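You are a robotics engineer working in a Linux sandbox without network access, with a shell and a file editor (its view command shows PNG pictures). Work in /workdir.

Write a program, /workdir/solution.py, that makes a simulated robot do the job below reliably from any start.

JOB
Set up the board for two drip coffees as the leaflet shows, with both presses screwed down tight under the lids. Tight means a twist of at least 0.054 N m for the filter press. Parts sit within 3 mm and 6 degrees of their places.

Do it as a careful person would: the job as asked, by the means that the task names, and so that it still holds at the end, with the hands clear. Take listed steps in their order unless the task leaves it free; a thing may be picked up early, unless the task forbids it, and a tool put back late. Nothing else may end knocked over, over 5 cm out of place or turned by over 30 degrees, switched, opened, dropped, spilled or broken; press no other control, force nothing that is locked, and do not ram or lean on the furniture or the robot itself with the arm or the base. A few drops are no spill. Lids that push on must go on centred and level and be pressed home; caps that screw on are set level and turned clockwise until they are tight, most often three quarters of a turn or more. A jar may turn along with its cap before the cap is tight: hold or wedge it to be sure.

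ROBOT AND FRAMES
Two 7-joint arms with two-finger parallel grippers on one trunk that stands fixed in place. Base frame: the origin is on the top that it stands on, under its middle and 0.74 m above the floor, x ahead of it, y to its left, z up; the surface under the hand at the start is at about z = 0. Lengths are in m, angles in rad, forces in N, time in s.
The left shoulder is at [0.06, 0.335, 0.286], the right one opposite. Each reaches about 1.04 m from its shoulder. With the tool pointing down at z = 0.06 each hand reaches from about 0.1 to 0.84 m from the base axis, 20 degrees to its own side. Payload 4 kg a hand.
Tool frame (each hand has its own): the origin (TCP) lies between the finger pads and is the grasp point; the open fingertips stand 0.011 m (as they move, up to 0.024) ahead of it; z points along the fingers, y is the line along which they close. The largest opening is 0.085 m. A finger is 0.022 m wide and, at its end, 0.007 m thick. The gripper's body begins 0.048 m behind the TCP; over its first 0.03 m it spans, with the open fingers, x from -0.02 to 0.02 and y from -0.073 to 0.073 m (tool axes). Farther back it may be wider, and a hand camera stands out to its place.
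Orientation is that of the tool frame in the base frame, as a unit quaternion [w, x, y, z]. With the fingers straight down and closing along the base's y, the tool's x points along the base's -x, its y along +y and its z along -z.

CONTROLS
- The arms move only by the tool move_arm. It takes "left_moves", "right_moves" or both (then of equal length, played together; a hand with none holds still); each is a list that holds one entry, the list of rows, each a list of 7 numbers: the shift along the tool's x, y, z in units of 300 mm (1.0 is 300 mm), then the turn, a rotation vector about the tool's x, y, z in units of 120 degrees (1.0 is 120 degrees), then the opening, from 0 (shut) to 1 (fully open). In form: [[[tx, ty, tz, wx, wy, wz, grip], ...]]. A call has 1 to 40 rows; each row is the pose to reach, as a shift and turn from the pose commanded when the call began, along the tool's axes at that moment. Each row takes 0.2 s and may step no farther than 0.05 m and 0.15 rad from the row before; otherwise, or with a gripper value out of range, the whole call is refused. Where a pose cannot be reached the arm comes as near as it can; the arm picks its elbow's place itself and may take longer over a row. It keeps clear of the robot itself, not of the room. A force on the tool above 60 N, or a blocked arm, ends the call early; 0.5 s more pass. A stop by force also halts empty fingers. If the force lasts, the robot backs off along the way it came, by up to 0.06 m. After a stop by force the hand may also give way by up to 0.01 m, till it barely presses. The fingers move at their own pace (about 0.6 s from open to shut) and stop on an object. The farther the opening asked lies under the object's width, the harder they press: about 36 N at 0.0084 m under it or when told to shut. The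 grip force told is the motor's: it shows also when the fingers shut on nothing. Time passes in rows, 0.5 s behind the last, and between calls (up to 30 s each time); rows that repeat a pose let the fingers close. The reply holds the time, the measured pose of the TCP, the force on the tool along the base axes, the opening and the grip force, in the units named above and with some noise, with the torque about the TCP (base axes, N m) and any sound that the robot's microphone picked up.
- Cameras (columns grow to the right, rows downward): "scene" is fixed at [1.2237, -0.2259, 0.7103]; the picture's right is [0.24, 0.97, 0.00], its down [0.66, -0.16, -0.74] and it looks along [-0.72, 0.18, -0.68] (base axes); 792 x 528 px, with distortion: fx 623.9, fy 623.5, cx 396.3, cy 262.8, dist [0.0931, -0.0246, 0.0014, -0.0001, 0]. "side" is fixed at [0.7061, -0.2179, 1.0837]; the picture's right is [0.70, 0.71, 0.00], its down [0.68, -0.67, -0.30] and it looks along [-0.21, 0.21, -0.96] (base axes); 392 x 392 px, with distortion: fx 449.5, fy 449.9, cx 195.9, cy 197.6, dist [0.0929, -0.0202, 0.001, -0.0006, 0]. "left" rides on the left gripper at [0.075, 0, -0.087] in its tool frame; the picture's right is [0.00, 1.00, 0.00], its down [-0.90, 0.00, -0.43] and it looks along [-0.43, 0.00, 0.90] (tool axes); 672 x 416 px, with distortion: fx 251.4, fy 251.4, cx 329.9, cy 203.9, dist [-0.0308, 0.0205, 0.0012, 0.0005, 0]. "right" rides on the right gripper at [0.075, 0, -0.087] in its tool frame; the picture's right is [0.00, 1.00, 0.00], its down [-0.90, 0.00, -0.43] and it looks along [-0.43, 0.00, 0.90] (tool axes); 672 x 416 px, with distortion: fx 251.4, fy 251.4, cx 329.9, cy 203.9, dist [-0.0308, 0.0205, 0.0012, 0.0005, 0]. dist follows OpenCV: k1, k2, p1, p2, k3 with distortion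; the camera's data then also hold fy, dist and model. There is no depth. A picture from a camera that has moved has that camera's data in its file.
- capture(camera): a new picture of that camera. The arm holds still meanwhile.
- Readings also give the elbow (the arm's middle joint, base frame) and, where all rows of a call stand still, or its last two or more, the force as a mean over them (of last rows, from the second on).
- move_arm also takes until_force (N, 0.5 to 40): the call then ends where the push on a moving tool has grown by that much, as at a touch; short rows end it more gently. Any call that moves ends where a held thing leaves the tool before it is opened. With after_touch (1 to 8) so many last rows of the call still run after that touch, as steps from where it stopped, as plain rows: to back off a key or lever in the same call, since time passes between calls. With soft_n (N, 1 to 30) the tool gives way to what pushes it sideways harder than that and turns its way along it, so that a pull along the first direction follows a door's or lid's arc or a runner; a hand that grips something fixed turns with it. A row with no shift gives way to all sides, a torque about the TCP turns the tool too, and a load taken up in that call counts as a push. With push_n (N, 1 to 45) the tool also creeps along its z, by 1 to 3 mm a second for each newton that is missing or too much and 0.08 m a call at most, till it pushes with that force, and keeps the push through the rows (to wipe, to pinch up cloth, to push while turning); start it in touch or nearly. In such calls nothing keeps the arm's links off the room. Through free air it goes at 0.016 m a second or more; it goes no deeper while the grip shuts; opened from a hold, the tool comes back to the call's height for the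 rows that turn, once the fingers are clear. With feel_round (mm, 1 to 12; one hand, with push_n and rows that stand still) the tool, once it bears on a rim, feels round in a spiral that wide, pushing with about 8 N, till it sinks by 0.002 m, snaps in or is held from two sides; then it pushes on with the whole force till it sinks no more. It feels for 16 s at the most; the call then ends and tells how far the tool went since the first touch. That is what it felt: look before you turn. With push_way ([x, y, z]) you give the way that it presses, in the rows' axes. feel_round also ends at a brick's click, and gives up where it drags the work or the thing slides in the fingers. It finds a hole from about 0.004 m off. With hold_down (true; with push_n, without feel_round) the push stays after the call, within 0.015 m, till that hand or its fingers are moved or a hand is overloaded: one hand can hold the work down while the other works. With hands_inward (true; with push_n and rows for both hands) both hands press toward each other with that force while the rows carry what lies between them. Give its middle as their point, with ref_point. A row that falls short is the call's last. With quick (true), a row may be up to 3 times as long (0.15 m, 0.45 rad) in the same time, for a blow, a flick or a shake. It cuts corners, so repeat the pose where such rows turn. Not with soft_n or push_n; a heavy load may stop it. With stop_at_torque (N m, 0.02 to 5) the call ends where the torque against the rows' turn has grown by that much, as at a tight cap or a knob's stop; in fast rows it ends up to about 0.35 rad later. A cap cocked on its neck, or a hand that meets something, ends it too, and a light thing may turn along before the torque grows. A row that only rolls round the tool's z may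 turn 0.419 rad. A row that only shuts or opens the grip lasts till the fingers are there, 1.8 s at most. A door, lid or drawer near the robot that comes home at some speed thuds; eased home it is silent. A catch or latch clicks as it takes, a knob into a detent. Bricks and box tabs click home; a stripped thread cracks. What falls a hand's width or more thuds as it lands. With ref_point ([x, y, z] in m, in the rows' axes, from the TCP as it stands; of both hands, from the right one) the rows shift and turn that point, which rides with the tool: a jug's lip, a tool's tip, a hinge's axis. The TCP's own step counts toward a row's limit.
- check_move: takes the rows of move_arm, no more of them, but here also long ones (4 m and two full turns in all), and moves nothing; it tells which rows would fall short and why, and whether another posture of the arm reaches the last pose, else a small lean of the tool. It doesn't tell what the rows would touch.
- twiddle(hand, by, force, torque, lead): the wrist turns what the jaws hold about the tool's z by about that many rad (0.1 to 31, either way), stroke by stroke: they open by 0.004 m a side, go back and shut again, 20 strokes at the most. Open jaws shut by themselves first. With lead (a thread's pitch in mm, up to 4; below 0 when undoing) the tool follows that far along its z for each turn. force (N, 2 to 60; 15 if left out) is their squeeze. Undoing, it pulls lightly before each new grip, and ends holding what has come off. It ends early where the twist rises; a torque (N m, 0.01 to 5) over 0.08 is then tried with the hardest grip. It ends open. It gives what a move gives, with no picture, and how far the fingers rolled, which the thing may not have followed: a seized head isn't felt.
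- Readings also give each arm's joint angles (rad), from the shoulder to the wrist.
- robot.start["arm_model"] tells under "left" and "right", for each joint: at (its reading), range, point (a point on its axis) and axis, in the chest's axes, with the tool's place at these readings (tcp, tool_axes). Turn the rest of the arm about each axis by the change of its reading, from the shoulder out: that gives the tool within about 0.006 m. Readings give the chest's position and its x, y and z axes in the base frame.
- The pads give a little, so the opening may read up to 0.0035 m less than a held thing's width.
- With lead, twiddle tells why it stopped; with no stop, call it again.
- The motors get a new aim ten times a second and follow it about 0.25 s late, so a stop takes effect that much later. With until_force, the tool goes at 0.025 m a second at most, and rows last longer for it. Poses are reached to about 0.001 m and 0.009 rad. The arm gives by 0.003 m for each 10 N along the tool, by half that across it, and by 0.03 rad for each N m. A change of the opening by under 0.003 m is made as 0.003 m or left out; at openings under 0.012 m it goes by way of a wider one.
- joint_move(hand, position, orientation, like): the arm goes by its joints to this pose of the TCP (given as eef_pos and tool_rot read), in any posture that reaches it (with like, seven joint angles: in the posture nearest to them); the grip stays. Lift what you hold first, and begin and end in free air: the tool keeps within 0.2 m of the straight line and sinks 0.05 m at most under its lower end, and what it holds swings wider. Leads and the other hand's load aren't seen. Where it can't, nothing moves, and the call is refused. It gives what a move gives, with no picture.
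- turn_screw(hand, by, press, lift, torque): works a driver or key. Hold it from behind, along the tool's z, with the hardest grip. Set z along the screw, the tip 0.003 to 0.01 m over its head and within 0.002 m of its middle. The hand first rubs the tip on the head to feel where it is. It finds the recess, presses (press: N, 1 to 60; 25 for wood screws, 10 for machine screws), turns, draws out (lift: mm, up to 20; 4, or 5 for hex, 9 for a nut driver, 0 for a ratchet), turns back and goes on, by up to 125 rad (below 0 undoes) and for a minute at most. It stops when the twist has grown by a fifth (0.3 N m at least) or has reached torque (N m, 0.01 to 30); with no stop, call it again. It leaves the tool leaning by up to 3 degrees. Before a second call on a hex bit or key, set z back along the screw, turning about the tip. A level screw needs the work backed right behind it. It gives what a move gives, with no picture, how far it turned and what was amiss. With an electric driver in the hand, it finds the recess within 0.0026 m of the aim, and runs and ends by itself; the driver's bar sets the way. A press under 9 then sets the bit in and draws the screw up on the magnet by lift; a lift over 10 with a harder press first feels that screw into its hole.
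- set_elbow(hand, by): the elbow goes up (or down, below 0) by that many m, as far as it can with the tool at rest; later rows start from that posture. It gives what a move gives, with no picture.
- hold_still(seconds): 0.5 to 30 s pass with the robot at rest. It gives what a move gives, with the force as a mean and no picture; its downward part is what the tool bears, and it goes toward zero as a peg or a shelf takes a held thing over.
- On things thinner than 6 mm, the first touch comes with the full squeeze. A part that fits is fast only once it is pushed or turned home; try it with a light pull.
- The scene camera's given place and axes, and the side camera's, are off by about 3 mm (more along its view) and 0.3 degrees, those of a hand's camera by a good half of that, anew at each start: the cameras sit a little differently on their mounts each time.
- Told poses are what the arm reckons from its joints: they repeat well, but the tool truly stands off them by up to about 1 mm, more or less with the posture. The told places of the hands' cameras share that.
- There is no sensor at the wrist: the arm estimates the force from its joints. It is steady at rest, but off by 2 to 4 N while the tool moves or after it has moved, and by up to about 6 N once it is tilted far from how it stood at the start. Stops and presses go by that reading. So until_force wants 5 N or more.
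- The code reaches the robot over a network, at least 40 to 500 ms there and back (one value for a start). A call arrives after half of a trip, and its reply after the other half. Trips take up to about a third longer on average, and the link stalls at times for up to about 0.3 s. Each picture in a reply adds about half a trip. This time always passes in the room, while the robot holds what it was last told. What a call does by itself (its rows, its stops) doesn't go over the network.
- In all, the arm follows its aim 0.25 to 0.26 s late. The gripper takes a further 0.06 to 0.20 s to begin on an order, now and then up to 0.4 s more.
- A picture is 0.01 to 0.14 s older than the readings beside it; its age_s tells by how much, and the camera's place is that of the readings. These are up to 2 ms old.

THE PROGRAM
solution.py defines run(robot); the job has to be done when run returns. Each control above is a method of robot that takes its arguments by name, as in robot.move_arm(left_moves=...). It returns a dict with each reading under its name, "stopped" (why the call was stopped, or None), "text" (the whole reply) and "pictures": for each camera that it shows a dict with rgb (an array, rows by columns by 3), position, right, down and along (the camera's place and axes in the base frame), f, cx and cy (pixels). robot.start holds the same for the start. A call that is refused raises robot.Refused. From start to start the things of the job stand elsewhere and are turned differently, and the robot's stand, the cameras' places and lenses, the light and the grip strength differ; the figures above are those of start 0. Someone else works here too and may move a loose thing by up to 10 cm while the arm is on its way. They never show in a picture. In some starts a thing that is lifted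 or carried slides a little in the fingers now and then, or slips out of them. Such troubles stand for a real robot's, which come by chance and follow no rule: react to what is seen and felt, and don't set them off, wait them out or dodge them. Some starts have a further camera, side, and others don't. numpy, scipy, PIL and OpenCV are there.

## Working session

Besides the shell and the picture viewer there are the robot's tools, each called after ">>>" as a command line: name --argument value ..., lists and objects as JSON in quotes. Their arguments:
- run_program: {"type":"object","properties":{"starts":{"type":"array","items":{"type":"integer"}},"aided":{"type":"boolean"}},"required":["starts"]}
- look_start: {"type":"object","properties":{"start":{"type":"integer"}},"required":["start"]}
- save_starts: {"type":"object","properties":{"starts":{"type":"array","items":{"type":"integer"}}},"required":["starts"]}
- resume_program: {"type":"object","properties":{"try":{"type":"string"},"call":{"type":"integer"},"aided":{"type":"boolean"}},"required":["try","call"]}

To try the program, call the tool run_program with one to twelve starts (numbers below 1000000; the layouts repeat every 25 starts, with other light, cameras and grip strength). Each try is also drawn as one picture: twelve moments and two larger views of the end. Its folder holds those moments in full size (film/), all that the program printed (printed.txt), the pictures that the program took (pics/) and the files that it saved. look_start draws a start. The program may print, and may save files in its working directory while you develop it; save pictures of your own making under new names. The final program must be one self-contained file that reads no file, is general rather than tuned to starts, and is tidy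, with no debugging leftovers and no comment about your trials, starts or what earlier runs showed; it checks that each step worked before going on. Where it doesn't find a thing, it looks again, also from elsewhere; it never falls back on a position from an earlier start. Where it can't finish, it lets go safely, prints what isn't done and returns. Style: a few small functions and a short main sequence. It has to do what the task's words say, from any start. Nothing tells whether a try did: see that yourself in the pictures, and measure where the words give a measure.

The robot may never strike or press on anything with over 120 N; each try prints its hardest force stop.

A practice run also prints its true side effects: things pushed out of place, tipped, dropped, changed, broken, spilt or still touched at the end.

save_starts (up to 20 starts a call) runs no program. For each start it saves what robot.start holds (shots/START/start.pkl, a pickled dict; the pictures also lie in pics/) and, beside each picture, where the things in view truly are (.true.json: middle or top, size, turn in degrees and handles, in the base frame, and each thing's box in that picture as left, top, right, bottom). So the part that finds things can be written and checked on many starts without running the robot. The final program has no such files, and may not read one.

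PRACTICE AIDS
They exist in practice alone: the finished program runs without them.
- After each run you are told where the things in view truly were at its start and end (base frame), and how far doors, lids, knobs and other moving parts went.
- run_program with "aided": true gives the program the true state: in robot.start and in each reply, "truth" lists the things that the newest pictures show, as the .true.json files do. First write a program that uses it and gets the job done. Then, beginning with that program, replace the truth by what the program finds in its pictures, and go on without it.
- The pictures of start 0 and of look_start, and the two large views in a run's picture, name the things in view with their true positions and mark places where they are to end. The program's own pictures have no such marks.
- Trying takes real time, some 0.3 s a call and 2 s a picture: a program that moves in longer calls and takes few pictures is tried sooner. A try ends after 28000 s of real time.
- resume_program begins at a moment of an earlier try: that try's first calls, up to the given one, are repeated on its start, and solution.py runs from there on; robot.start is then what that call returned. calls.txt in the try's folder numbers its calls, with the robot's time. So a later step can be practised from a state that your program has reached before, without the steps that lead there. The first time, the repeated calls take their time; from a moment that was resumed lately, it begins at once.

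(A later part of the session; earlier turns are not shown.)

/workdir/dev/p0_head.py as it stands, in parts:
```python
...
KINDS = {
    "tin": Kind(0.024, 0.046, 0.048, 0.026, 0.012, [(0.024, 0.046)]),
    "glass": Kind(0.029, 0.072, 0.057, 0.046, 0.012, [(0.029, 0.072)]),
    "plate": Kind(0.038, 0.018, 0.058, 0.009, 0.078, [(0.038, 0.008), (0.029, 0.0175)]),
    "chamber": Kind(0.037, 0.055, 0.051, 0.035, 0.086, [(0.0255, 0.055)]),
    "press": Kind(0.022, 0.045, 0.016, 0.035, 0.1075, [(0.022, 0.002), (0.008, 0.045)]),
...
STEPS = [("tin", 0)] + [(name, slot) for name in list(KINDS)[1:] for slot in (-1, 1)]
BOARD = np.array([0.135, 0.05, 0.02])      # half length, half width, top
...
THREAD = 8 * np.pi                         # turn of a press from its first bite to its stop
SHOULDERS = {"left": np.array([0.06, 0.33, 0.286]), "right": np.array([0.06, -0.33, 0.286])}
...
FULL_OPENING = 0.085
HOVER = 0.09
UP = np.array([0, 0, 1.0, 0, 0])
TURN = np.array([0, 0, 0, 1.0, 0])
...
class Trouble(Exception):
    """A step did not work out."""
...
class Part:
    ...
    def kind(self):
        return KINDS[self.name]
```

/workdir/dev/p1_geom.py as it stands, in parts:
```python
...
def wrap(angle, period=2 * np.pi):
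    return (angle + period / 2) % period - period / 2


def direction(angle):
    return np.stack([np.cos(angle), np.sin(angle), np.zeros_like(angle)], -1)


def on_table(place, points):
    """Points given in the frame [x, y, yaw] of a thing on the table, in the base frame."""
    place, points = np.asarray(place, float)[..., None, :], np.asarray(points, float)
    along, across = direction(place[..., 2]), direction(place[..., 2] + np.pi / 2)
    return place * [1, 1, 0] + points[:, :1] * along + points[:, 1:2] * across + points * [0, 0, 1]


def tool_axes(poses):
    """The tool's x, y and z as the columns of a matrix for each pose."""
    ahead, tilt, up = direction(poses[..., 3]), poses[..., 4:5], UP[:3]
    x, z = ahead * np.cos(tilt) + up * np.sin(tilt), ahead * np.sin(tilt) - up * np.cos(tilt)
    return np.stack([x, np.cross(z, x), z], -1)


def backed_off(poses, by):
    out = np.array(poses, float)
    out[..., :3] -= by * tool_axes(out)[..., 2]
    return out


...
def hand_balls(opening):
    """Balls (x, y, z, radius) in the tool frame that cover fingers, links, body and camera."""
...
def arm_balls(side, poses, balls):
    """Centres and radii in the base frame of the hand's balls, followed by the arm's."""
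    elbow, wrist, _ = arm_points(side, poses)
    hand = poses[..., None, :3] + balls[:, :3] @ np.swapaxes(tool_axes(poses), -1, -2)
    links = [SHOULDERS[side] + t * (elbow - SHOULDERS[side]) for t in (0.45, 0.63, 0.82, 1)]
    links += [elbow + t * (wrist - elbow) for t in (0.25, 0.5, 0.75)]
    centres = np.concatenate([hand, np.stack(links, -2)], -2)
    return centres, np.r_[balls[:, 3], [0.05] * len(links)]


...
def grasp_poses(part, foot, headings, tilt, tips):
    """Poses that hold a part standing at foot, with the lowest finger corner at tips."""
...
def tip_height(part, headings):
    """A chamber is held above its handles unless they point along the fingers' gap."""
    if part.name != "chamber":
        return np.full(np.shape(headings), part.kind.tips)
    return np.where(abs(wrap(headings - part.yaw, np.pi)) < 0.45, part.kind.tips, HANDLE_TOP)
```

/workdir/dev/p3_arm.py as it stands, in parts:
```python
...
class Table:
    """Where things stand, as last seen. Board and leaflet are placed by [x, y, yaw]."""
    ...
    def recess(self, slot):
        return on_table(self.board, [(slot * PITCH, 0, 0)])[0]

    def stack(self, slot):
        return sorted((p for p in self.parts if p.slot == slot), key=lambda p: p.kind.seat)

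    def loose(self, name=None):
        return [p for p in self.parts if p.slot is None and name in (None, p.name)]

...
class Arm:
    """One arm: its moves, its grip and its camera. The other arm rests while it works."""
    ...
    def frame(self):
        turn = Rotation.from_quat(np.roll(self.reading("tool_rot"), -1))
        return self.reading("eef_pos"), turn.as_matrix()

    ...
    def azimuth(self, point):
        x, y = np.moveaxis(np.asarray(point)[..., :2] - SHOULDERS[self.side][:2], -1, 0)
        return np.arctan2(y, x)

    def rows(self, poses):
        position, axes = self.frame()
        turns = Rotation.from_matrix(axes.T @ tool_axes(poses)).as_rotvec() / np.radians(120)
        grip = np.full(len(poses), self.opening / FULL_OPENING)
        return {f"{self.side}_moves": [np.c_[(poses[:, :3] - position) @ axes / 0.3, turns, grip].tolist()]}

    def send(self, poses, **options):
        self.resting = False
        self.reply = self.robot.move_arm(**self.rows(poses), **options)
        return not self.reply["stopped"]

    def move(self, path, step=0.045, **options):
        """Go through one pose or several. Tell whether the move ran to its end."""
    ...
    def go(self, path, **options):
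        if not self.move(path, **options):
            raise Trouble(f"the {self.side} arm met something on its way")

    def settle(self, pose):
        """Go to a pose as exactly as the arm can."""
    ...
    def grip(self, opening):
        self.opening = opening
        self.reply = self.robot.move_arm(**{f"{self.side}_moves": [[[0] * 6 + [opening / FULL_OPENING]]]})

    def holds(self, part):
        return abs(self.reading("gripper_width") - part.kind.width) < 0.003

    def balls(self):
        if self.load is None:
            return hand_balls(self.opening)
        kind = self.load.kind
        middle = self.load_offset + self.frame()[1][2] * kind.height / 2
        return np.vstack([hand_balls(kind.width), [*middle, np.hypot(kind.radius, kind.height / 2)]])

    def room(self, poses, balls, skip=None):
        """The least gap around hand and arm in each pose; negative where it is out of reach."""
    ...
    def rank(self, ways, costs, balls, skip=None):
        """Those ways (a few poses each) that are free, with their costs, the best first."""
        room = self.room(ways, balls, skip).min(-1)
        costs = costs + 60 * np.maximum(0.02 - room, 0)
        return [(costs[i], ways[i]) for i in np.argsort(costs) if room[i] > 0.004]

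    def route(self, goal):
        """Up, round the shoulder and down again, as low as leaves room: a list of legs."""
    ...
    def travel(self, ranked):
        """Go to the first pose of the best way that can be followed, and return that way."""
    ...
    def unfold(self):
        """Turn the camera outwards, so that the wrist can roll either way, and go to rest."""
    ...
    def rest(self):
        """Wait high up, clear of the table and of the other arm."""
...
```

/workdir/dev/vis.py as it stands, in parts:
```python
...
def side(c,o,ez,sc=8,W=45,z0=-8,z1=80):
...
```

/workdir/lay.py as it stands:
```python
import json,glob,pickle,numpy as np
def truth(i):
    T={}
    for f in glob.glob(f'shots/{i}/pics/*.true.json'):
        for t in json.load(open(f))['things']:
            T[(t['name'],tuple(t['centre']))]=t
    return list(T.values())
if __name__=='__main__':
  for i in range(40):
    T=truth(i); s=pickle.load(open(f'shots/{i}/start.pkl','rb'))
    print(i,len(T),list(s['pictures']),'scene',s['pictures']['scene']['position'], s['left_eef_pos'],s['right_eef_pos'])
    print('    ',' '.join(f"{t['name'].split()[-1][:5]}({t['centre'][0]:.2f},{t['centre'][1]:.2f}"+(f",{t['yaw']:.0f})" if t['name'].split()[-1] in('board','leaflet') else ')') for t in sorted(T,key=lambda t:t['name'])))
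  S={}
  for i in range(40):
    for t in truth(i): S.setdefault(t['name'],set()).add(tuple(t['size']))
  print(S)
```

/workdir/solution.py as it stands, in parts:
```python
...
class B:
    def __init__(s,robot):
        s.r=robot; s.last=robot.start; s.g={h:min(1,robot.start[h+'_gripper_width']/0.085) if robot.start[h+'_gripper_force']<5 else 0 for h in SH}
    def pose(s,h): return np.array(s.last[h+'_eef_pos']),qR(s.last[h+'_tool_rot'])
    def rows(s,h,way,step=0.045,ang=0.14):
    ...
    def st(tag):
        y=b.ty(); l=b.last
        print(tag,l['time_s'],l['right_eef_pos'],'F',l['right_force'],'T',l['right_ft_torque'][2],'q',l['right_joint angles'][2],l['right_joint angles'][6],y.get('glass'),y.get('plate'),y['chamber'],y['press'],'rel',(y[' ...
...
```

```bash
cd /workdir && cat > dev/p4_skills.py <<'E'
# ---------------------------------------------------------------- looking around

def look(arm):
    """A picture from the hand, with the camera where it truly sits."""
    arm.reply = arm.robot.capture(camera=arm.side)
    return remounted(arm.reply["pictures"][arm.side], arm.frame()[1], arm.mount)


def overlook(arm, point, distance):
    """Take a picture with the point in its middle, from as straight above as can be."""
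    turn, tilt = np.mgrid[-0.9:0.91:0.3, 0:1.1:0.15].reshape(2, -1)
    poses = np.stack(np.broadcast_arrays(*point, arm.azimuth(point) + turn, tilt), -1)
    poses[:, :3] -= tool_axes(poses) @ (LENS + distance * SIGHT)
    arm.travel(arm.rank(poses[:, None], abs(tilt - 0.4) + 0.3 * abs(turn), arm.balls()))
    return look(arm)


def survey(arms, table, shift=0.0):
    """Look the table over with all cameras and note where the board and loose parts are."""
    robot = arms[0].robot
    pictures = []
    for arm in arms:
        for along in (-0.45, -0.15, 0.15, 0.45):
            try:
                pictures.append(overlook(arm, on_table(table.leaflet, [(along + shift, -0.3, 0)])[0], 0.44))
            except Trouble as trouble:
                print("View left out:", trouble)
    pictures += [robot.capture(camera=name)["pictures"][name]
                 for name in robot.start["pictures"] if name not in SHOULDERS]
    table.board = find_board(pictures)
    table.parts = [p for p in table.parts if p.slot is not None] + find_parts(pictures, table)


def calibrate(arm):
    """Find how the hand camera sits, from the board's recesses seen from several sides."""
    table, views = arm.table, []
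    for slot, height, turn in [(0, .2, 1.4), (-1, .11, 1.4), (1, .11, 0), (-1, .2, 0), (1, .2, -1.4), (0, .11, -1.4)]:
        turns = np.linspace(-1.5, 1.5, 16)
        point = table.recess(slot) + [0, 0, height]
        poses = np.stack(np.broadcast_arrays(*point, arm.azimuth(point) + turns, 0), -1)
        arm.travel(arm.rank(poses[:, None], abs(turns - turn), arm.balls()))
        views.append((look(arm), arm.frame()[1]))
    arm.mount, table.board = fit_mount(views, table.board)


# ---------------------------------------------------------------- picking and placing

def open_for(part):
    return min(part.kind.width + 0.022, 0.08)


def ways_in(goals, aside=0.0):
    """For each goal: the pose to look from, poses between, and the goal itself."""
    start = backed_off(goals, HOVER)
    start[:, :3] -= aside * direction(goals[:, 3])
    return np.stack([start, goals + UP * HOVER, goals + UP * HOVER / 2, backed_off(goals, HOVER / 2), goals], 1)


def grasps(arm, part, tilts):
    """The ways in which the arm can pick the part up, the best first."""
    turn, tilt = (a.ravel() for a in np.meshgrid(np.arange(-1.8, 1.81, 0.12), tilts))
    headings = arm.azimuth(part.foot) + turn
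    tips = tip_height(part, headings)
    costs = 3 * abs(tilt) + (0.2 + abs(tilt)) * abs(turn) + 40 * (tips - part.kind.tips)
    ways = ways_in(grasp_poses(part, part.foot, headings, tilt, tips))
    return arm.rank(ways, costs, hand_balls(open_for(part)), part.foot)


def pick(arm, part, tilts=(0.0,)):
    """Look at the part from close by, grip it and lift it."""
    arm.opening = open_for(part)
    for _ in range(4):
        goal = arm.travel(grasps(arm, part, tilts))[-1]
        expected = part.foot, tip_height(part, goal[3])
        if not sight(look(arm), part, 0.12):
            raise Trouble(f"a {part.name} is not where it was")
        if np.linalg.norm(part.foot - expected[0]) < 0.008 and tip_height(part, goal[3]) == expected[1]:
            break
    goal = grasp_poses(part, part.foot, goal[3], goal[4], tip_height(part, goal[3]))
    arm.settle(backed_off(goal, HOVER))
    if arm.move(backed_off(goal, [[HOVER / 2], [0]] * np.ones((2, 1)))
                if False else goal, step=0.006, until_force=10):
        arm.settle(goal)
        look(arm)
        arm.grip(0)
    if not arm.holds(part):
        arm.grip(open_for(part))
        arm.go(backed_off(arm.pose(), HOVER))
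        raise Trouble(f"the grip missed a {part.name}")
    position, axes = arm.frame()
    arm.load, arm.load_offset = part, (part.foot - position) @ axes * [1, 0, 1]
    arm.table.parts.remove(part)
    part.yaw -= arm.pose()[3]
    look(arm)
    arm.go(goal + UP * HOVER, step=0.02)


def carrying_poses(arm, foot, headings):
    """Poses in which the held part stands upright at foot."""
    poses = np.stack(np.broadcast_arrays(*np.moveaxis(foot, -1, 0), headings, arm.pose()[4].round(2)), -1)
    poses[..., :3] -= tool_axes(poses) @ arm.load_offset
    return poses


def lower(arm, foot, heading, entry):
    """Lower the held part to foot till it bears. Tell whether it got all the way down."""
    goal = carrying_poses(arm, foot, heading)
    arm.go(goal + UP * (entry + 0.006), step=0.02)
    arm.settle(goal + UP * (entry + 0.006))
    arm.move(goal - UP * 0.004, step=0.0012, until_force=6)
    return arm.pose()[2] - goal[2] < 0.003


def release(arm, foot, slot=None):
    part, pose = arm.load, arm.pose()
    part.foot, part.slot, part.yaw = foot, slot, part.yaw + pose[3]
    arm.table.parts.append(part)
    arm.load = None
    arm.grip(open_for(part))
    arm.go(pose + UP * HOVER, step=0.02)


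def free_spots(arm, main):
    """Ways to set the held part down in the open, where the main arm can pick it up."""
    table, part = arm.table, arm.load
    spots = on_table(table.leaflet, np.mgrid[-0.45:0.46:0.03, -0.5:-0.15:0.03, 0:1].reshape(3, -1).T)
    gap = table.gap(spots + [0, 0, 0.01], part.kind.radius)
    reach = np.hypot(*(spots - SHOULDERS[main.side])[:, :2].T)
    costs = 3 * abs(reach - 0.45) + 30 * np.maximum(0.08 - gap, 0)
    keep = (gap > 0.025) & (reach > 0.3) & (reach < 0.66)
    spots, costs = spots[keep], costs[keep]
    turns = np.array([-0.5, 0, 0.5])
    goals = carrying_poses(arm, spots[:, None], arm.azimuth(spots)[:, None] + turns).reshape(-1, 5)
    costs = (costs[:, None] + 0.3 * abs(turns)).ravel()
    return arm.rank(ways_in(goals)[:, 1:], costs, hand_balls(open_for(part)))


def set_aside(arm, main):
    """Stand the held part on a free spot of the table."""
    goal = arm.travel(free_spots(arm, main))[-1]
    foot = goal[:3] + tool_axes(goal) @ arm.load_offset
    look(arm)
    lower(arm, foot, goal[3], 0.004)
    release(arm, foot)


def fetch(main, name):
    """Take a loose part upright into the main hand; one out of its reach is brought nearer."""
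    choices = [(ranked[0][0] + 0.3 * (arm is not main) + 1.5 * (tilts is TILTS), arm, part, tilts)
               for part in main.table.loose(name)
               for arm, tilts in ((main, (0.0,)), (main, TILTS), (main.other, TILTS))
               if (ranked := grasps(arm, part, tilts))]
    if not choices:
        raise Trouble(f"there is no {name} within reach")
    _, arm, part, tilts = min(choices, key=lambda choice: choice[0])
    if tilts is TILTS:
        pick(arm, part, TILTS)
        set_aside(arm, main)
    pick(main, part)


def seat(arm, slot):
    """Lower the held part onto its place in the given recess."""
    table, part = arm.table, arm.load
    for _ in range(4):
        below = table.stack(slot)[-1:]
        foot = (below[0].foot if below else table.recess(slot)) * [1, 1, 0] + [0, 0, part.kind.seat]
        turns = np.arange(-1.9, 1.91, 0.1)
        headings, costs = arm.azimuth(foot) + turns, 0.3 * abs(turns)
        if part.name == "chamber":
            askew = wrap(headings + part.yaw - table.board[2], np.pi)
            headings, costs = headings - askew * (abs(askew) < 0.1), costs + 20 * abs(askew) * (abs(askew) >= 0.1)
        ways = ways_in(carrying_poses(arm, foot, headings), aside=0.06)
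        heading = arm.travel(arm.rank(ways, costs, hand_balls(open_for(part)), foot))[0, 3]
        picture = look(arm)
        if not arm.holds(part):
            raise Trouble(f"a {part.name} slipped out of the hand")
        seen = sight_seat(picture, table, slot)
        if seen is None or np.linalg.norm((seen - foot)[:2]) > 0.008:
            continue
        foot[:2] = seen[:2]
        top = below[0].foot[2] + below[0].kind.height if below else BOARD[2]
        arm.go(carrying_poses(arm, foot, heading) + UP * HOVER)
        if lower(arm, foot, heading, top - foot[2]):
            return foot
        print("not down", arm.pose()[2] - carrying_poses(arm, foot, heading)[2])
        arm.go(arm.pose() + UP * HOVER, step=0.02)
    raise Trouble(f"a {part.name} did not go into its place")


# ---------------------------------------------------------------- screwing

def roll_range(arm, pose):
    """The widest range of headings through which the hand can roll on the spot."""
    headings = arm.azimuth(pose) + np.linspace(-1.4, 1.4, 29)
    poses = np.stack(np.broadcast_arrays(*pose[:3], headings, 0), -1)
    blocked = np.flatnonzero(np.r_[True, arm.room(poses, hand_balls(0.03), pose[:3]) < 0.012, True])
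    widest = np.diff(blocked).argmax()
    return headings[blocked[widest]], headings[blocked[widest + 1] - 2]


def regrip(arm, pose):
    """Let go of the knob, roll to the pose's heading above it and take hold again."""
    arm.grip(0.03)
    above = np.array([arm.pose(), pose]) + UP * 0.016
    above[0, 3] = pose[3] + wrap(above[0, 3] - arm.azimuth(pose)) - wrap(pose[3] - arm.azimuth(pose))
    arm.go(above[0])
    arm.go(np.linspace(*above, 4))
    arm.settle(pose + UP * 0.01)
    arm.settle(pose)
    arm.grip(0)


def screw_down(arm, slot):
    """Screw the held press in till it is tight, and keep the chamber's handles in line."""
    table, press = arm.table, arm.load
    chamber = table.stack(slot)[-1]
    pose = np.r_[chamber.foot[:2], arm.pose()[2], 0, 0]
    low, high = roll_range(arm, pose)
    pose[3], turned, tight = low, 0.0, 0
    push = 15.0
    give = 0.00013 * push * direction(arm.azimuth(pose))
    while turned < THREAD + 3 and not tight:
        stroke = np.clip(THREAD - 0.9 - turned, 0.15, high - low)
        if pose[3] - stroke < low - 0.01:
            pose[2:4] = RIM_GRIP, high
            regrip(arm, pose)
        sweep = np.r_[np.zeros(6), np.linspace(0, stroke, int(stroke / 0.1) + 2)[1:]]
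        arm.send(pose - np.r_[give, 0, 0] - sweep[:, None] * TURN, push_n=push)
        pushed = arm.pose()
        give += 0.5 * (pushed - pose)[:3] * [1, 1, 0]
        pose[2:4] = pushed[2] + 0.0012, pose[3] - stroke
        arm.go(pose)
        before = chamber.yaw
        if not sight(look(arm), chamber, 0.006):
            raise Trouble("a chamber is out of sight")
        followed = (before - chamber.yaw + 0.15) % np.pi - 0.15
        turned += stroke - followed
        tight = followed > 0.1 + 0.03 * stroke
        back = wrap(table.board[2] + (0 if tight else 0.06) - chamber.yaw, np.pi)
        print("stroke", np.degrees([stroke, followed, turned, back]).round(1), ((pushed - pose)[:3] * 1000).round(1), (give * 1000).round(1))
        if abs(back) > 0.015:
            pose[3] += back
            chamber.yaw += back
            arm.settle(pose)
    if not tight:
        raise Trouble("a press does not come tight")


# ---------------------------------------------------------------- the job

def install(main, name, slot):
    fetch(main, name)
    part = main.load
    foot = seat(main, slot)
    if name == "press":
        screw_down(main, slot)
        foot[2] -= 0.004
    release(main, foot, slot)
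    seen = sight(look(main), part, 0.008)
    print(name, slot, seen, ((part.foot - main.table.recess(slot))[:2] * 1000).round(1))


def run(robot):
    pictures = list(robot.start["pictures"].values())
    free_points = [np.zeros(3), *SHOULDERS.values()] + [np.array(robot.start[f"{s}_eef_pos"]) for s in SHOULDERS]
    table = Table(find_leaflet(pictures), find_board(pictures), free_points)
    left, right = Arm(robot, "left", table), Arm(robot, "right", table)
    left.other, right.other = right, left
    spans = {arm: [np.hypot(*(table.recess(s) - SHOULDERS[arm.side])[:2]) for s in (-1, 1)] for arm in (left, right)}
    main = min(spans, key=lambda arm: abs(np.array(spans[arm]) - 0.47).max())
    main.other.unfold()
    main.unfold()
    survey([main.other, main], table)
    calibrate(main)
    for name, slot in STEPS:
        for attempt in range(3):
            try:
                install(main, name, slot)
                break
            except Trouble as trouble:
                print("TROUBLE", name, slot, trouble)
                if main.load or main.other.load:
                    return
    main.rest()
E
python3 - <<'E'
import re
s=open('/workdir/dev/p4_skills.py').read()
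s=s.replace('''arm.move(backed_off(goal, [[HOVER / 2], [0]] * np.ones((2, 1)))
                if False else goal, step=0.006, until_force=10)''','arm.move(goal, step=0.006, until_force=10)')
open('/workdir/dev/p4_skills.py','w').write(s)
s=open('/workdir/dev/p0_head.py').read()
s=s.replace('''HOVER = 0.09
''','''LENS, SIGHT = np.array([0.075, 0, -0.087]), np.array([-0.43, 0, 0.9])   # hand camera, tool frame
HOVER = 0.09
RIM_GRIP = 0.1675                          # TCP height on a press's knob, fingertips over the rim
TILTS = np.radians([0, 10, 20, 30, 38, 45, 51, 57, -10, -20, -30])
''')
open('/workdir/dev/p0_head.py','w').write(s)
E
cat > dev/p2_truth.py <<'E'
# ---- truth-based stand-ins for vision (development only)
NAMES={'tin':'condensed milk tin','glass':'coffee glass','plate':'drip plate','chamber':'filter chamber','press':'filter press','lid':'filter lid'}
class Dev:
    truth=[]; known={}; log=[]; robot=None
def note(reply):
    tr=reply.get('truth') or []
    Dev.truth=tr
    for t in tr:
        if t['name'].split()[-1] in('board','leaflet'): Dev.known[t['name'].split()[-1]]=np.array([*t['centre'][:2],np.radians(t['yaw'])])
def remounted(p,axes,mount):
    p=dict(p); p['truth']=Dev.truth; return p
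def find_leaflet(p): return Dev.known['leaflet']
def find_board(p):
    b=Dev.known['board'].copy(); b[2]=wrap(b[2],np.pi); return b
def fit_mount(v,b): return np.zeros(6),find_board(0)
def find_parts(pictures,table):
    out={}
    for tr in [p.get('truth',[]) for p in pictures]+[Dev.truth,Dev.robot.start['truth']]:
        for t in tr:
            n=t['name'].split()[-1]
            if n in KINDS and t['foot_top_z'][0]<0.005 and not any(k[0]==n and np.hypot(k[1]-t['centre'][0],k[2]-t['centre'][1])<0.03 for k in out) and sum(k[0]==n for k in out)<2:
                out[(n,*t['centre'][:2])]=Part(n,np.array([*t['centre'][:2],0.]),np.radians(t['yaw']))
    return list(out.values())
def sight(picture,part,reach):
    c=[t for t in picture['truth'] if t['name']==NAMES[part.name] and abs(t['foot_top_z'][0]-part.foot[2])<0.008]
    if not c: return False
    t=min(c,key=lambda t:np.hypot(*(np.array(t['centre'][:2])-part.foot[:2])))
    if np.hypot(*(np.array(t['centre'][:2])-part.foot[:2]))>reach: return False
    part.foot=np.array([*t['centre'][:2],part.foot[2]]); part.yaw=np.radians(t['yaw']); return True
def sight_seat(picture,table,slot):
    old=table.board; table.board=find_board(0)
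    if np.hypot(*(old-table.board)[:2])>0.005:
        for p in table.parts:
            if p.slot is not None: p.foot[:2]=table.recess(p.slot)[:2]
    b=table.stack(slot)[-1:]
    if not b: return table.recess(slot)
    return b[0].foot if sight(picture,b[0],0.01) else None
E
cat > dev/p9_dev.py <<'E'

# ---- development logging
import sys as _sys, pickle as _pk, time as _time
class Proxy:
    def __init__(s,r): s._r=r; s.start=r.start; s.Refused=r.Refused; s.n=0; s.t={}; note(r.start); s.last=r.start
    def __getattr__(s,name):
        f=getattr(s._r,name)
        def call(**kw):
            t=_time.time(); out=f(**kw); s.n+=1; a=s.t.setdefault(name,[0,0]); a[0]+=1; a[1]+=_time.time()-t
            fr=_sys._getframe(1); tags=[]
            while fr and len(tags)<6: tags.append(f'{fr.f_code.co_name}:{fr.f_lineno}'); fr=fr.f_back
            if name=='check_move':
                if any('fall short' in k and v for k,v in out.items()): print(s.n,'CHECK',out['text'][:300].replace('\n',' | '))
                return out
            note(out); s.last=out
            Dev.log.append(dict(n=s.n,name=name,tags=tags,kw={k:v for k,v in kw.items() if 'moves' not in k},side=[k[:-6] for k in kw if 'moves' in k],reply={k:v for k,v in out.items() if k!='pictures'}))
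            extra=[l for l in out['text'].split('\n') if not any(k in l for k in ('_eef_pos','_tool_rot','_force:','_ft_torque','_gripper_','joint angles','_elbow','chest','time_s','joints allow','mean force','changed by as much as was asked','truth','picture'))]
            if extra and name!='capture': print(s.n,out['time_s'],tags[1:4],extra)
            return out
        return call
_run=run
def run(robot):
    p=Proxy(robot); Dev.robot=p; t=_time.time()
    try: _run(p)
    finally:
        print('sim',p.last['time_s'],'real',round(_time.time()-t),'cpu',round(_time.process_time()),{k:(v[0],round(v[1])) for k,v in p.t.items()})
        _pk.dump(Dev.log,open('log.pkl','wb'))
E
cat > dev/mock.py <<'E'
import sys,pickle,numpy as np,importlib.util,time
sys.path.insert(0,'/workdir')
from lay import truth
from scipy.spatial.transform import Rotation as Rot
def load(path='/workdir/solution.py'):
    sp=importlib.util.spec_from_file_location('sol',path); m=importlib.util.module_from_spec(sp); sp.loader.exec_module(m); return m
class Mock:
    class Refused(Exception): pass
    def __init__(s,i,S,jit=None):
        s.S=S; s.st=pickle.load(open(f'/workdir/shots/{i}/start.pkl','rb')); s.T=[dict(t) for t in truth(i)]
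        for t in s.T: t['centre']=list(t['centre']); t['foot_top_z']=list(t['foot_top_z'])
        s.p={h:np.array(s.st[h+'_eef_pos']) for h in('left','right')}
        s.R={h:Rot.from_quat(np.roll(s.st[h+'_tool_rot'],-1)) for h in s.p}; s.w={h:0.085 for h in s.p}; s.held={h:None for h in s.p}; s.t=0; s.turn=0
        s.start={**s.st,**s.reply()}; s.start['pictures']=s.st['pictures']
    def reply(s,stopped=None):
        r={'stopped':stopped,'text':'','time_s':round(s.t,1),'truth':s.T,'pictures':{k:{} for k in('left','right','scene','side')}}
        for h in s.p: r.update({h+'_eef_pos':s.p[h].tolist(),h+'_tool_rot':np.roll(s.R[h].as_quat(),1).tolist(),h+'_gripper_width':s.w[h],h+'_gripper_force':36,h+'_force':[0,0,0]})
        return r
    def capture(s,camera): return s.reply()
    def check_move(s,**kw):
        assert len(list(kw.values())[0][0])<=40
        return {'text':''}
    def joint_move(s,hand,position,orientation,like):
        s.p[hand]=np.array(position); s.R[hand]=Rot.from_quat(np.roll(orientation,-1)); s.t+=8; return s.reply()
    def move_arm(s,until_force=None,push_n=None,**kw):
        (k,(rows,)),=kw.items(); h=k[:-6]; rows=np.array(rows,float); assert len(rows)<=40
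        z=np.vstack([np.zeros(7),rows]); d=np.diff(z,axis=0)
        assert np.linalg.norm(d[:,:3],axis=1).max()*0.3<=0.0501,('step',np.linalg.norm(d[:,:3],axis=1).max()*0.3)
        RR=Rot.from_rotvec(z[:,3:6]*np.radians(120)); assert (RR[:-1].inv()*RR[1:]).magnitude().max()<=0.15
        s.worst=max(getattr(s,'worst',0),np.linalg.norm(d[:,3:6],axis=1).max()*np.radians(120))
        s.t+=0.2*len(rows)+0.7
        p0,R0=s.p[h],s.R[h]; p=p0+R0.apply(rows[-1,:3]*0.3); R=R0*RR[-1]; stopped=None
        t=s.held[h]
        if t and until_force: p=p+[0,0,0.004]; stopped='force'
        if push_n: p=p-[0,0,0.0012]
        if t:
            M=R*R0.inv(); c=p+M.apply(np.array(t['centre'])-p0); dz=c[2]-t['centre'][2]; dy=np.degrees(M.as_rotvec()[2])
            t['centre']=c.tolist(); t['foot_top_z']=[v+dz for v in t['foot_top_z']]; t['yaw']+=dy
            if 'press' in t['name'] and t['foot_top_z'][0]<0.112:
                ch=[u for u in s.T if 'chamber' in u['name'] and np.hypot(u['centre'][0]-c[0],u['centre'][1]-c[1])<0.01]
                if ch:
                    free=min(-dy*0.99,1440-t.get('turn',0)) if push_n else 0
                    t['turn']=t.get('turn',0)+free; ch[0]['yaw']+=dy+free
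        s.p[h],s.R[h]=p,R; g=rows[-1,6]*0.085
        if g<0.001 and not t:
            c=[u for u in s.T if u['name'].split()[-1] in s.S.KINDS and np.hypot(u['centre'][0]-p[0],u['centre'][1]-p[1])<0.03]
            u=max(c,key=lambda u:u['foot_top_z'][1]); s.held[h]=u; s.w[h]=s.S.KINDS[u['name'].split()[-1]].width
        elif g>0.001: s.held[h]=None; s.w[h]=g
        return s.reply(stopped)
if __name__=='__main__':
    import io,contextlib,os
    os.chdir('/workdir')
    for i in map(int,sys.argv[1:]):
        S=load(); m=Mock(i,S); ev=[]
        op=S.pick
        def pk(arm,part,tilts=(0.0,)):
            f=part.foot.copy(); op(arm,part,tilts); q=arm.pose()
            if len(tilts)>1: ev.append(f'{part.name}({f[0]:.2f},{f[1]:.2f}):{arm.side[0]}{np.degrees(q[4]):.0f}/{np.degrees(S.wrap(q[3]-arm.azimuth(f))):.0f}')
        S.pick=pk
        orr=S.roll_range
        def rr(a,p): r=orr(a,p); ev.append(f'{a.side[0]}roll{r[1]-r[0]:.1f}'); return r
        S.roll_range=rr
        buf=io.StringIO(); t=time.time()
        try:
            with contextlib.redirect_stdout(buf): S.run(m)
        except Exception as e:
            import traceback; traceback.print_exc()
        print(i,round(m.t),f'{time.time()-t:.0f}s',f'{m.worst:.3f}',' '.join(ev))
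        for l in buf.getvalue().split('\n'):
            if 'TROUBLE' in l or 'left out' in l or 'False' in l or len(sys.argv)==2: print('    ',l)
E
cat > mk_truth.sh <<'E'
cd /workdir; cat dev/p0_head.py dev/p1_geom.py dev/p2_truth.py dev/p3_arm.py dev/p4_skills.py dev/p9_dev.py > solution.py
E
sh mk_truth.sh; python3 dev/mock.py 0
```

```text
0 57 1s 0.135 
     1 8 ['run:674', 'run:711', '<module>:65'] ['']
     3 11.7 ['<genexpr>:304', 'move:304', 'go:307'] ['']
     4 19.7 ['run:675', 'run:711', '<module>:65'] ['']
     6 23.4 ['<genexpr>:304', 'move:304', 'go:307'] ['']
     8 28.7 ['<genexpr>:304', 'move:304', 'go:307'] ['']
     11 31.6 ['<genexpr>:304', 'move:304', 'go:307'] ['']
     14 33.7 ['<genexpr>:304', 'move:304', 'go:307'] ['']
     17 35.6 ['<genexpr>:304', 'move:304', 'go:307'] ['']
     20 39.3 ['<genexpr>:304', 'move:304', 'go:307'] ['']
     22 44.8 ['<genexpr>:304', 'move:304', 'go:307'] ['']
     25 47.9 ['<genexpr>:304', 'move:304', 'go:307'] ['']
     28 50.0 ['<genexpr>:304', 'move:304', 'go:307'] ['']
     31 51.5 ['<genexpr>:304', 'move:304', 'go:307'] ['']
     36 55.0 ['<genexpr>:304', 'move:304', 'go:307'] ['']
     39 56.1 ['<genexpr>:304', 'move:304', 'go:307'] ['']
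     40 57.2 ['<genexpr>:304', 'move:304', 'go:307'] ['']
     sim 57.2 real 1 cpu 1 {'joint_move': (2, 0), 'check_move': (13, 0), 'move_arm': (14, 0), 'capture': (12, 0)}
     Traceback (most recent call last):
  File "/workdir/dev/mock.py", line 65, in <module>
    with contextlib.redirect_stdout(buf): S.run(m)
                                          ~~~~~^^^
  File "/workdir/solution.py", line 711, in run
    try: _run(p)
         ~~~~^^^
  File "/workdir/solution.py", line 677, in run
    calibrate(main)
    ~~~~~~~~~^^^^^^
  File "/workdir/solution.py", line 444, in calibrate
    arm.travel(arm.rank(poses[:, None], abs(turns - turn), arm.balls()))
    ~~~~~~~~~~^^^^^^^^^^^^^^^^^^^^^^^^^^^^^^^^^^^^^^^^^^^^^^^^^^^^^^^^^^
  File "/workdir/solution.py", line 383, in travel
    raise Trouble(f"the {self.side} arm finds no way")
sol.Trouble: the right arm finds no way
```

```bash
cd /workdir && sed -i "s/if extra and name!='capture'/if any(extra) and name!='capture'/" dev/p9_dev.py && sh mk_truth.sh && python3 - <<'E'
import sys; sys.path.insert(0,'dev')
from mock import *
S=load(); m=Mock(0,S)
ot=S.Arm.travel
def tr(s,ranked):
    print(s.side,len(ranked),s.pose().round(3),ranked[0][1][0].round(3) if ranked else None)
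    return ot(s,ranked)
S.Arm.travel=tr
try: S.run(m)
except Exception as e: print(e)
E
```

```text
left 7 [ 0.413  0.201  0.36  -0.349  0.   ] [ 0.64   0.33   0.866 -0.     1.571]
right 13 [ 0.438 -0.139  0.36   0.468  0.   ] [ 0.64  -0.33   0.866 -0.     1.571]
left 23 [ 0.64   0.33   0.866 -0.     1.571] [ 0.066 -0.015  0.328 -2.206  0.45 ]
left 37 [ 0.066 -0.015  0.328 -2.206  0.45 ] [ 0.325  0.015  0.328 -0.871  0.45 ]
left 37 [ 0.325  0.015  0.328 -0.871  0.45 ] [ 0.616  0.037  0.328 -0.485  0.45 ]
left 6 [ 0.616  0.037  0.328 -0.485  0.45 ] [ 0.771  0.054  0.282 -0.004  0.9  ]
right 12 [ 0.64  -0.33   0.866 -0.     1.571] [ 0.036 -0.026  0.329  2.216  0.3  ]
left 7 [ 0.771  0.054  0.282 -0.004  0.9  ] [ 0.64   0.33   0.866 -0.     1.571]
right 39 [ 0.036 -0.026  0.329  2.216  0.3  ] [ 0.324 -0.033  0.328  0.844  0.45 ]
right 41 [ 0.324 -0.033  0.328  0.844  0.45 ] [0.617 0.006 0.328 0.543 0.45 ]
right 7 [0.617 0.006 0.328 0.543 0.45 ] [ 0.785 -0.015  0.282  0.41   0.9  ]
right 16 [ 0.785 -0.015  0.282  0.41   0.9  ] [ 0.473 -0.076  0.2    1.851  0.   ]
right 16 [ 0.473 -0.076  0.2    1.851  0.   ] [ 0.389 -0.086  0.11   1.938  0.   ]
right 16 [ 0.389 -0.086  0.11   1.938 -0.   ] [ 0.557 -0.066  0.11   0.389  0.   ]
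sim 57.2 real 1 cpu 1 {'joint_move': (2, 0), 'check_move': (13, 0), 'move_arm': (14, 0), 'capture': (12, 0)}
the right arm finds no way
```

```bash
cd /workdir && python3 - <<'E'
import sys; sys.path.insert(0,'dev')
from mock import *
S=load(); m=Mock(0,S)
ot=S.Arm.travel; last=[]
def tr(s,ranked):
    last[:]=[s,ranked]
    return ot(s,ranked)
S.Arm.travel=tr
try: S.run(m)
except Exception as e: print(e)
a,r=last
print(len(r),a.pose(), a.table.board)
if r:
  g=r[0][1][0]; print(g,a.room(np.array([a.pose(),g]),a.balls())); print(a.route(g))
E
```

```text
sim 57.2 real 1 cpu 1 {'joint_move': (2, 0), 'check_move': (13, 0), 'move_arm': (14, 0), 'capture': (12, 0)}
the right arm finds no way
16 [ 3.88633577e-01 -8.63588942e-02  1.10000000e-01  1.93795898e+00
 -1.34597548e-48] [ 0.473      -0.076       0.12217305]
[ 0.55736642 -0.06564111  0.11        0.38854245  0.        ] [0.04224944 0.02323294]
None
```

```bash
cd /workdir && sed -i 's/for t in (0.45, 0.63, 0.82, 1)/for t in (0.55, 0.7, 0.85, 1)/' dev/p1_geom.py && sh mk_truth.sh && python3 dev/mock.py 0 && python3 dev/mock.py $(seq 1 24) 2>&1 | cut -c1-260
```

```text
0 891 3s 0.135 glass(0.78,0.13):l10/-0 plate(0.21,-0.13):l-0/-0 plate(0.70,0.04):l-0/-0 rroll2.8 press(0.84,-0.04):r30/-0 rroll2.8 lid(0.76,-0.13):r10/-0
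     tin 0 True [0. 0.]
     glass -1 True [0. 0.]
     glass 1 True [0. 0.]
     plate -1 True [0. 0.]
     plate 1 True [0. 0.]
     chamber -1 True [0. 0.]
     chamber 1 True [0. 0.]
     stroke [160.4   1.6 158.8   5. ] [-1.6 -1.2 -1.2] [0.8 0.6 0. ]
     stroke [160.4   1.6 317.6   1.6] [-0.8 -0.6 -1.2] [0.4 0.3 0. ]
     stroke [160.4   1.6 476.5   1.6] [-0.4 -0.3 -1.2] [0.2 0.1 0. ]
     stroke [160.4   1.6 635.3   1.6] [-0.2 -0.1 -1.2] [0.1 0.1 0. ]
     stroke [160.4   1.6 794.1   1.6] [-0.1 -0.1 -1.2] [0. 0. 0.]
     stroke [160.4   1.6 952.9   1.6] [-0.  -0.  -1.2] [0. 0. 0.]
     stroke [ 160.4    1.6 1111.8    1.6] [-0.  -0.  -1.2] [0. 0. 0.]
     stroke [ 160.4    1.6 1270.6    1.6] [-0.  -0.  -1.2] [0. 0. 0.]
     stroke [1.1780e+02 1.2000e+00 1.3873e+03 1.2000e+00] [-0.  -0.  -1.2] [0. 0. 0.]
     stroke [8.6000e+00 1.0000e-01 1.3958e+03 1.0000e-01] [-0.  -0.  -1.2] [0. 0. 0.]
     stroke [8.6000e+00 1.0000e-01 1.4043e+03 2.0000e-01] [-0.  -0.  -1.2] [0. 0. 0.]
     stroke [8.6000e+00 1.0000e-01 1.4128e+03 3.0000e-01] [-0.  -0.  -1.2] [0. 0. 0.]
     stroke [8.6000e+00 1.0000e-01 1.4213e+03 3.0000e-01] [-0.  -0.  -1.2] [0. 0. 0.]
     stroke [8.6000e+00 1.0000e-01 1.4298e+03 4.0000e-01] [-0.  -0.  -1.2] [0. 0. 0.]
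     stroke [8.6000e+00 1.0000e-01 1.4383e+03 5.0000e-01] [-0.  -0.  -1.2] [0. 0. 0.]
     stroke [   8.6    6.9 1440.     4. ] [-0.  -0.  -1.2] [0. 0. 0.]
     press -1 True [0. 0.]
     stroke [160.4   1.6 158.8   5. ] [-1.7 -0.9 -1.2] [0.9 0.5 0. ]
     stroke [160.4   1.6 317.6   1.6] [-0.9 -0.5 -1.2] [0.4 0.2 0. ]
     stroke [160.4   1.6 476.5   1.6] [-0.4 -0.2 -1.2] [0.2 0.1 0. ]
     stroke [160.4   1.6 635.3   1.6] [-0.2 -0.1 -1.2] [0.1 0.1 0. ]
     stroke [160.4   1.6 794.1   1.6] [-0.1 -0.1 -1.2] [0.1 0.  0. ]
     stroke [160.4   1.6 952.9   1.6] [-0.1 -0.  -1.2] [0. 0. 0.]
     stroke [ 160.4    1.6 1111.8    1.6] [-0.  -0.  -1.2] [0. 0. 0.]
     stroke [ 160.4    1.6 1270.6    1.6] [-0.  -0.  -1.2] [0. 0. 0.]
     stroke [1.1780e+02 1.2000e+00 1.3873e+03 1.2000e+00] [-0.  -0.  -1.2] [0. 0. 0.]
     stroke [8.6000e+00 1.0000e-01 1.3958e+03 1.0000e-01] [-0.  -0.  -1.2] [0. 0. 0.]
     stroke [8.6000e+00 1.0000e-01 1.4043e+03 2.0000e-01] [-0.  -0.  -1.2] [0. 0. 0.]
     stroke [8.6000e+00 1.0000e-01 1.4128e+03 3.0000e-01] [-0.  -0.  -1.2] [0. 0. 0.]
     stroke [8.6000e+00 1.0000e-01 1.4213e+03 3.0000e-01] [-0.  -0.  -1.2] [0. 0. 0.]
     stroke [8.6000e+00 1.0000e-01 1.4298e+03 4.0000e-01] [-0.  -0.  -1.2] [0. 0. 0.]
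     stroke [8.6000e+00 1.0000e-01 1.4383e+03 5.0000e-01] [-0.  -0.  -1.2] [0. 0. 0.]
     stroke [   8.6    6.9 1440.     4. ] [-0.  -0.  -1.2] [0. 0. 0.]
     press 1 True [0. 0.]
     lid -1 True [0. 0.]
     lid 1 True [0. 0.]
     sim 891.5 real 3 cpu 4 {'joint_move': (2, 0), 'check_move': (56, 0), 'move_arm': (439, 0), 'capture': (123, 0)}
     
Traceback (most recent call last):
  File "/workdir/dev/mock.py", line 65, in <module>
    with contextlib.redirect_stdout(buf): S.run(m)
                                          ~~~~~^^^
  File "/workdir/solution.py", line 711, in run
    try: _run(p)
         ~~~~^^^
  File "/workdir/solution.py", line 677, in run
    calibrate(main)
    ~~~~~~~~~^^^^^^
  File "/workdir/solution.py", line 444, in calibrate
    arm.travel(arm.rank(poses[:, None], abs(turns - turn), arm.balls()))
    ~~~~~~~~~~^^^^^^^^^^^^^^^^^^^^^^^^^^^^^^^^^^^^^^^^^^^^^^^^^^^^^^^^^^
  File "/workdir/solution.py", line 383, in travel
    raise Trouble(f"the {self.side} arm finds no way")
sol.Trouble: the right arm finds no way
1 852 3s 0.125 glass(0.71,-0.03):r10/-0 chamber(0.88,-0.15):r30/-0 rroll2.8 press(0.68,0.08):l-0/-0 rroll2.8 lid(0.80,0.04):l20/-0
2 246 2s 0.124 plate(0.83,0.22):l20/-0 chamber(0.92,-0.08):r38/-0
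     TROUBLE chamber 1 the right arm finds no way
3 126 1s 0.125 glass(0.95,-0.00):l51/-0
     TROUBLE glass 1 the left arm finds no way
4 818 3s 0.139 glass(0.94,-0.05):r45/-0 plate(0.72,-0.02):r10/-0 rroll2.8 rroll2.8 lid(0.17,-0.15):l-0/-0 lid(0.83,0.12):l20/-0
     TROUBLE lid 1 the left arm finds no way
5 827 3s 0.137 glass(0.74,0.10):l10/-0 chamber(0.98,-0.14):r45/-0 rroll2.8 press(0.14,-0.20):l-0/21 rroll2.8 lid(0.89,0.09):l30/-0
     TROUBLE lid 1 the left arm finds no way
6 909 3s 0.124 glass(0.72,0.10):l-0/-0 plate(0.78,-0.26):r10/-0 chamber(0.71,-0.02):r10/-0 rroll2.8 press(0.86,0.07):l30/-0 rroll2.8 lid(0.04,-0.14):l0/7 lid(0.87,-0.04):r30/-0
7 585 4s 0.127 tin(0.76,-0.06):r10/-0 lroll2.8 press(0.68,-0.05):r0/-0 lroll2.8 lid(0.77,0.06):l10/-0
     TROUBLE chamber 1 the right arm finds no way
     TROUBLE chamber 1 the right arm finds no way
     TROUBLE chamber 1 the right arm finds no way
     TROUBLE lid -1 the left arm finds no way
8 891 3s 0.125 glass(0.99,-0.07):r51/-0 plate(0.25,0.20):r0/-0 plate(0.90,0.23):l30/-0 chamber(0.74,-0.08):r10/-14 lroll2.8 lroll2.8 lid(0.07,0.19):r0/-62 lid(0.82,0.01):l20/-0
     TROUBLE lid 1 the left arm finds no way
9 236 3s 0.125 glass(0.67,0.06):l-0/-0 chamber(0.78,0.03):l20/-0
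     TROUBLE glass 1 the right arm finds no way
     TROUBLE glass 1 the right arm finds no way
     TROUBLE glass 1 the right arm finds no way
     plate 1 False [0. 0.]
     TROUBLE chamber 1 the left arm finds no way
10 388 5s 0.135 plate(0.18,-0.18):l-0/-0 chamber(0.76,0.03):l10/-0 lid(0.86,0.05):l30/-0
     TROUBLE press -1 the right arm finds no way
     TROUBLE press -1 the right arm finds no way
     TROUBLE press -1 the right arm finds no way
     TROUBLE press 1 the right arm finds no way
     TROUBLE press 1 the right arm finds no way
     TROUBLE press 1 the right arm finds no way
11 825 3s 0.138 tin(0.28,-0.28):l0/-0 plate(0.67,0.04):l0/-0 rroll2.8 press(0.78,0.16):l10/-0 rroll2.8 lid(0.84,-0.17):r20/-0
     TROUBLE lid 1 the right arm finds no way
12 846 3s 0.125 plate(0.23,0.16):r0/-0 plate(0.78,0.23):l10/-0 lroll2.8 press(0.72,0.08):l10/-0 lroll2.8 lid(0.72,-0.11):r-0/-0
13 885 3s 0.123 glass(0.08,0.09):r-0/-0 glass(0.92,-0.08):r38/-0 plate(0.75,0.12):l10/-0 lroll2.8 press(0.22,0.22):r-0/-0 lroll2.8 lid(0.83,0.01):l30/-0
14 811 3s 0.135 chamber(0.77,0.05):r20/-7 rroll2.8 press(0.81,0.20):l20/-0 rroll2.8 lid(0.06,-0.10):l0/-0 lid(0.88,-0.03):r30/-0
     TROUBLE lid 1 the right arm finds no way
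15 49 0s 0.124 
16 563 2s 0.138 tin(0.09,-0.10):l-0/-0 plate(0.19,-0.22):l0/-0 chamber(0.94,-0.06):r45/-0 rroll2.8 press(0.81,-0.04):r20/-0
     TROUBLE press 1 the right arm finds no way
17 130 1s 0.125 glass(0.42,-0.48):r-0/-0
     View left out: the left arm finds no way
     TROUBLE glass 1 the right arm finds no way
18 195 4s 0.130 plate(0.26,-0.21):l0/-21
     View left out: the left arm finds no way
     View left out: the right arm finds no way
     TROUBLE glass -1 the left arm finds no way
     TROUBLE glass -1 the left arm finds no way
     TROUBLE glass -1 the left arm finds no way
     TROUBLE glass 1 the left arm finds no way
     TROUBLE glass 1 the left arm finds no way
     TROUBLE glass 1 the left arm finds no way
     plate -1 False [0. 0.]
     plate 1 False [0. 0.]
     TROUBLE chamber -1 a chamber did not go into its place
19 270 2s 0.125 tin(0.72,0.05):l10/-0 plate(0.68,-0.12):r-0/-0 chamber(0.99,0.10):l51/-0
     TROUBLE chamber 1 the left arm finds no way
20 851 3s 0.125 plate(0.15,0.17):r-0/-0 plate(0.93,0.08):l38/-0 chamber(0.86,-0.14):r30/-0 lroll2.8 press(0.67,-0.05):r0/-0 lroll2.8 lid(0.77,0.22):l10/-0
     TROUBLE lid 1 the left arm finds no way
21 857 3s 0.125 glass(0.51,0.29):l0/-62 plate(0.26,-0.38):r-10/-0 plate(0.18,0.39):r20/62 rroll1.5 rroll2.8 lid(0.31,0.57):l-0/-0
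     TROUBLE lid -1 the left arm finds no way
22 835 3s 0.129 glass(0.71,-0.03):r10/-0 plate(0.17,-0.14):l0/-0 chamber(0.63,0.11):l0/-0 rroll2.8 press(0.86,0.00):r30/-0 rroll2.8 lid(0.94,-0.20):r38/-0
     TROUBLE lid 1 the right arm finds no way
23 794 2s 0.126 glass(0.71,0.04):r10/-0 chamber(0.82,0.01):r30/-0 rroll2.8 press(0.92,-0.17):r38/-0 rroll2.8 lid(0.93,0.12):l38/-0
     TROUBLE lid 1 the left arm finds no way
24 139 1s 0.140 glass(0.89,0.12):l30/-0
     TROUBLE glass 1 the left arm finds no way
```

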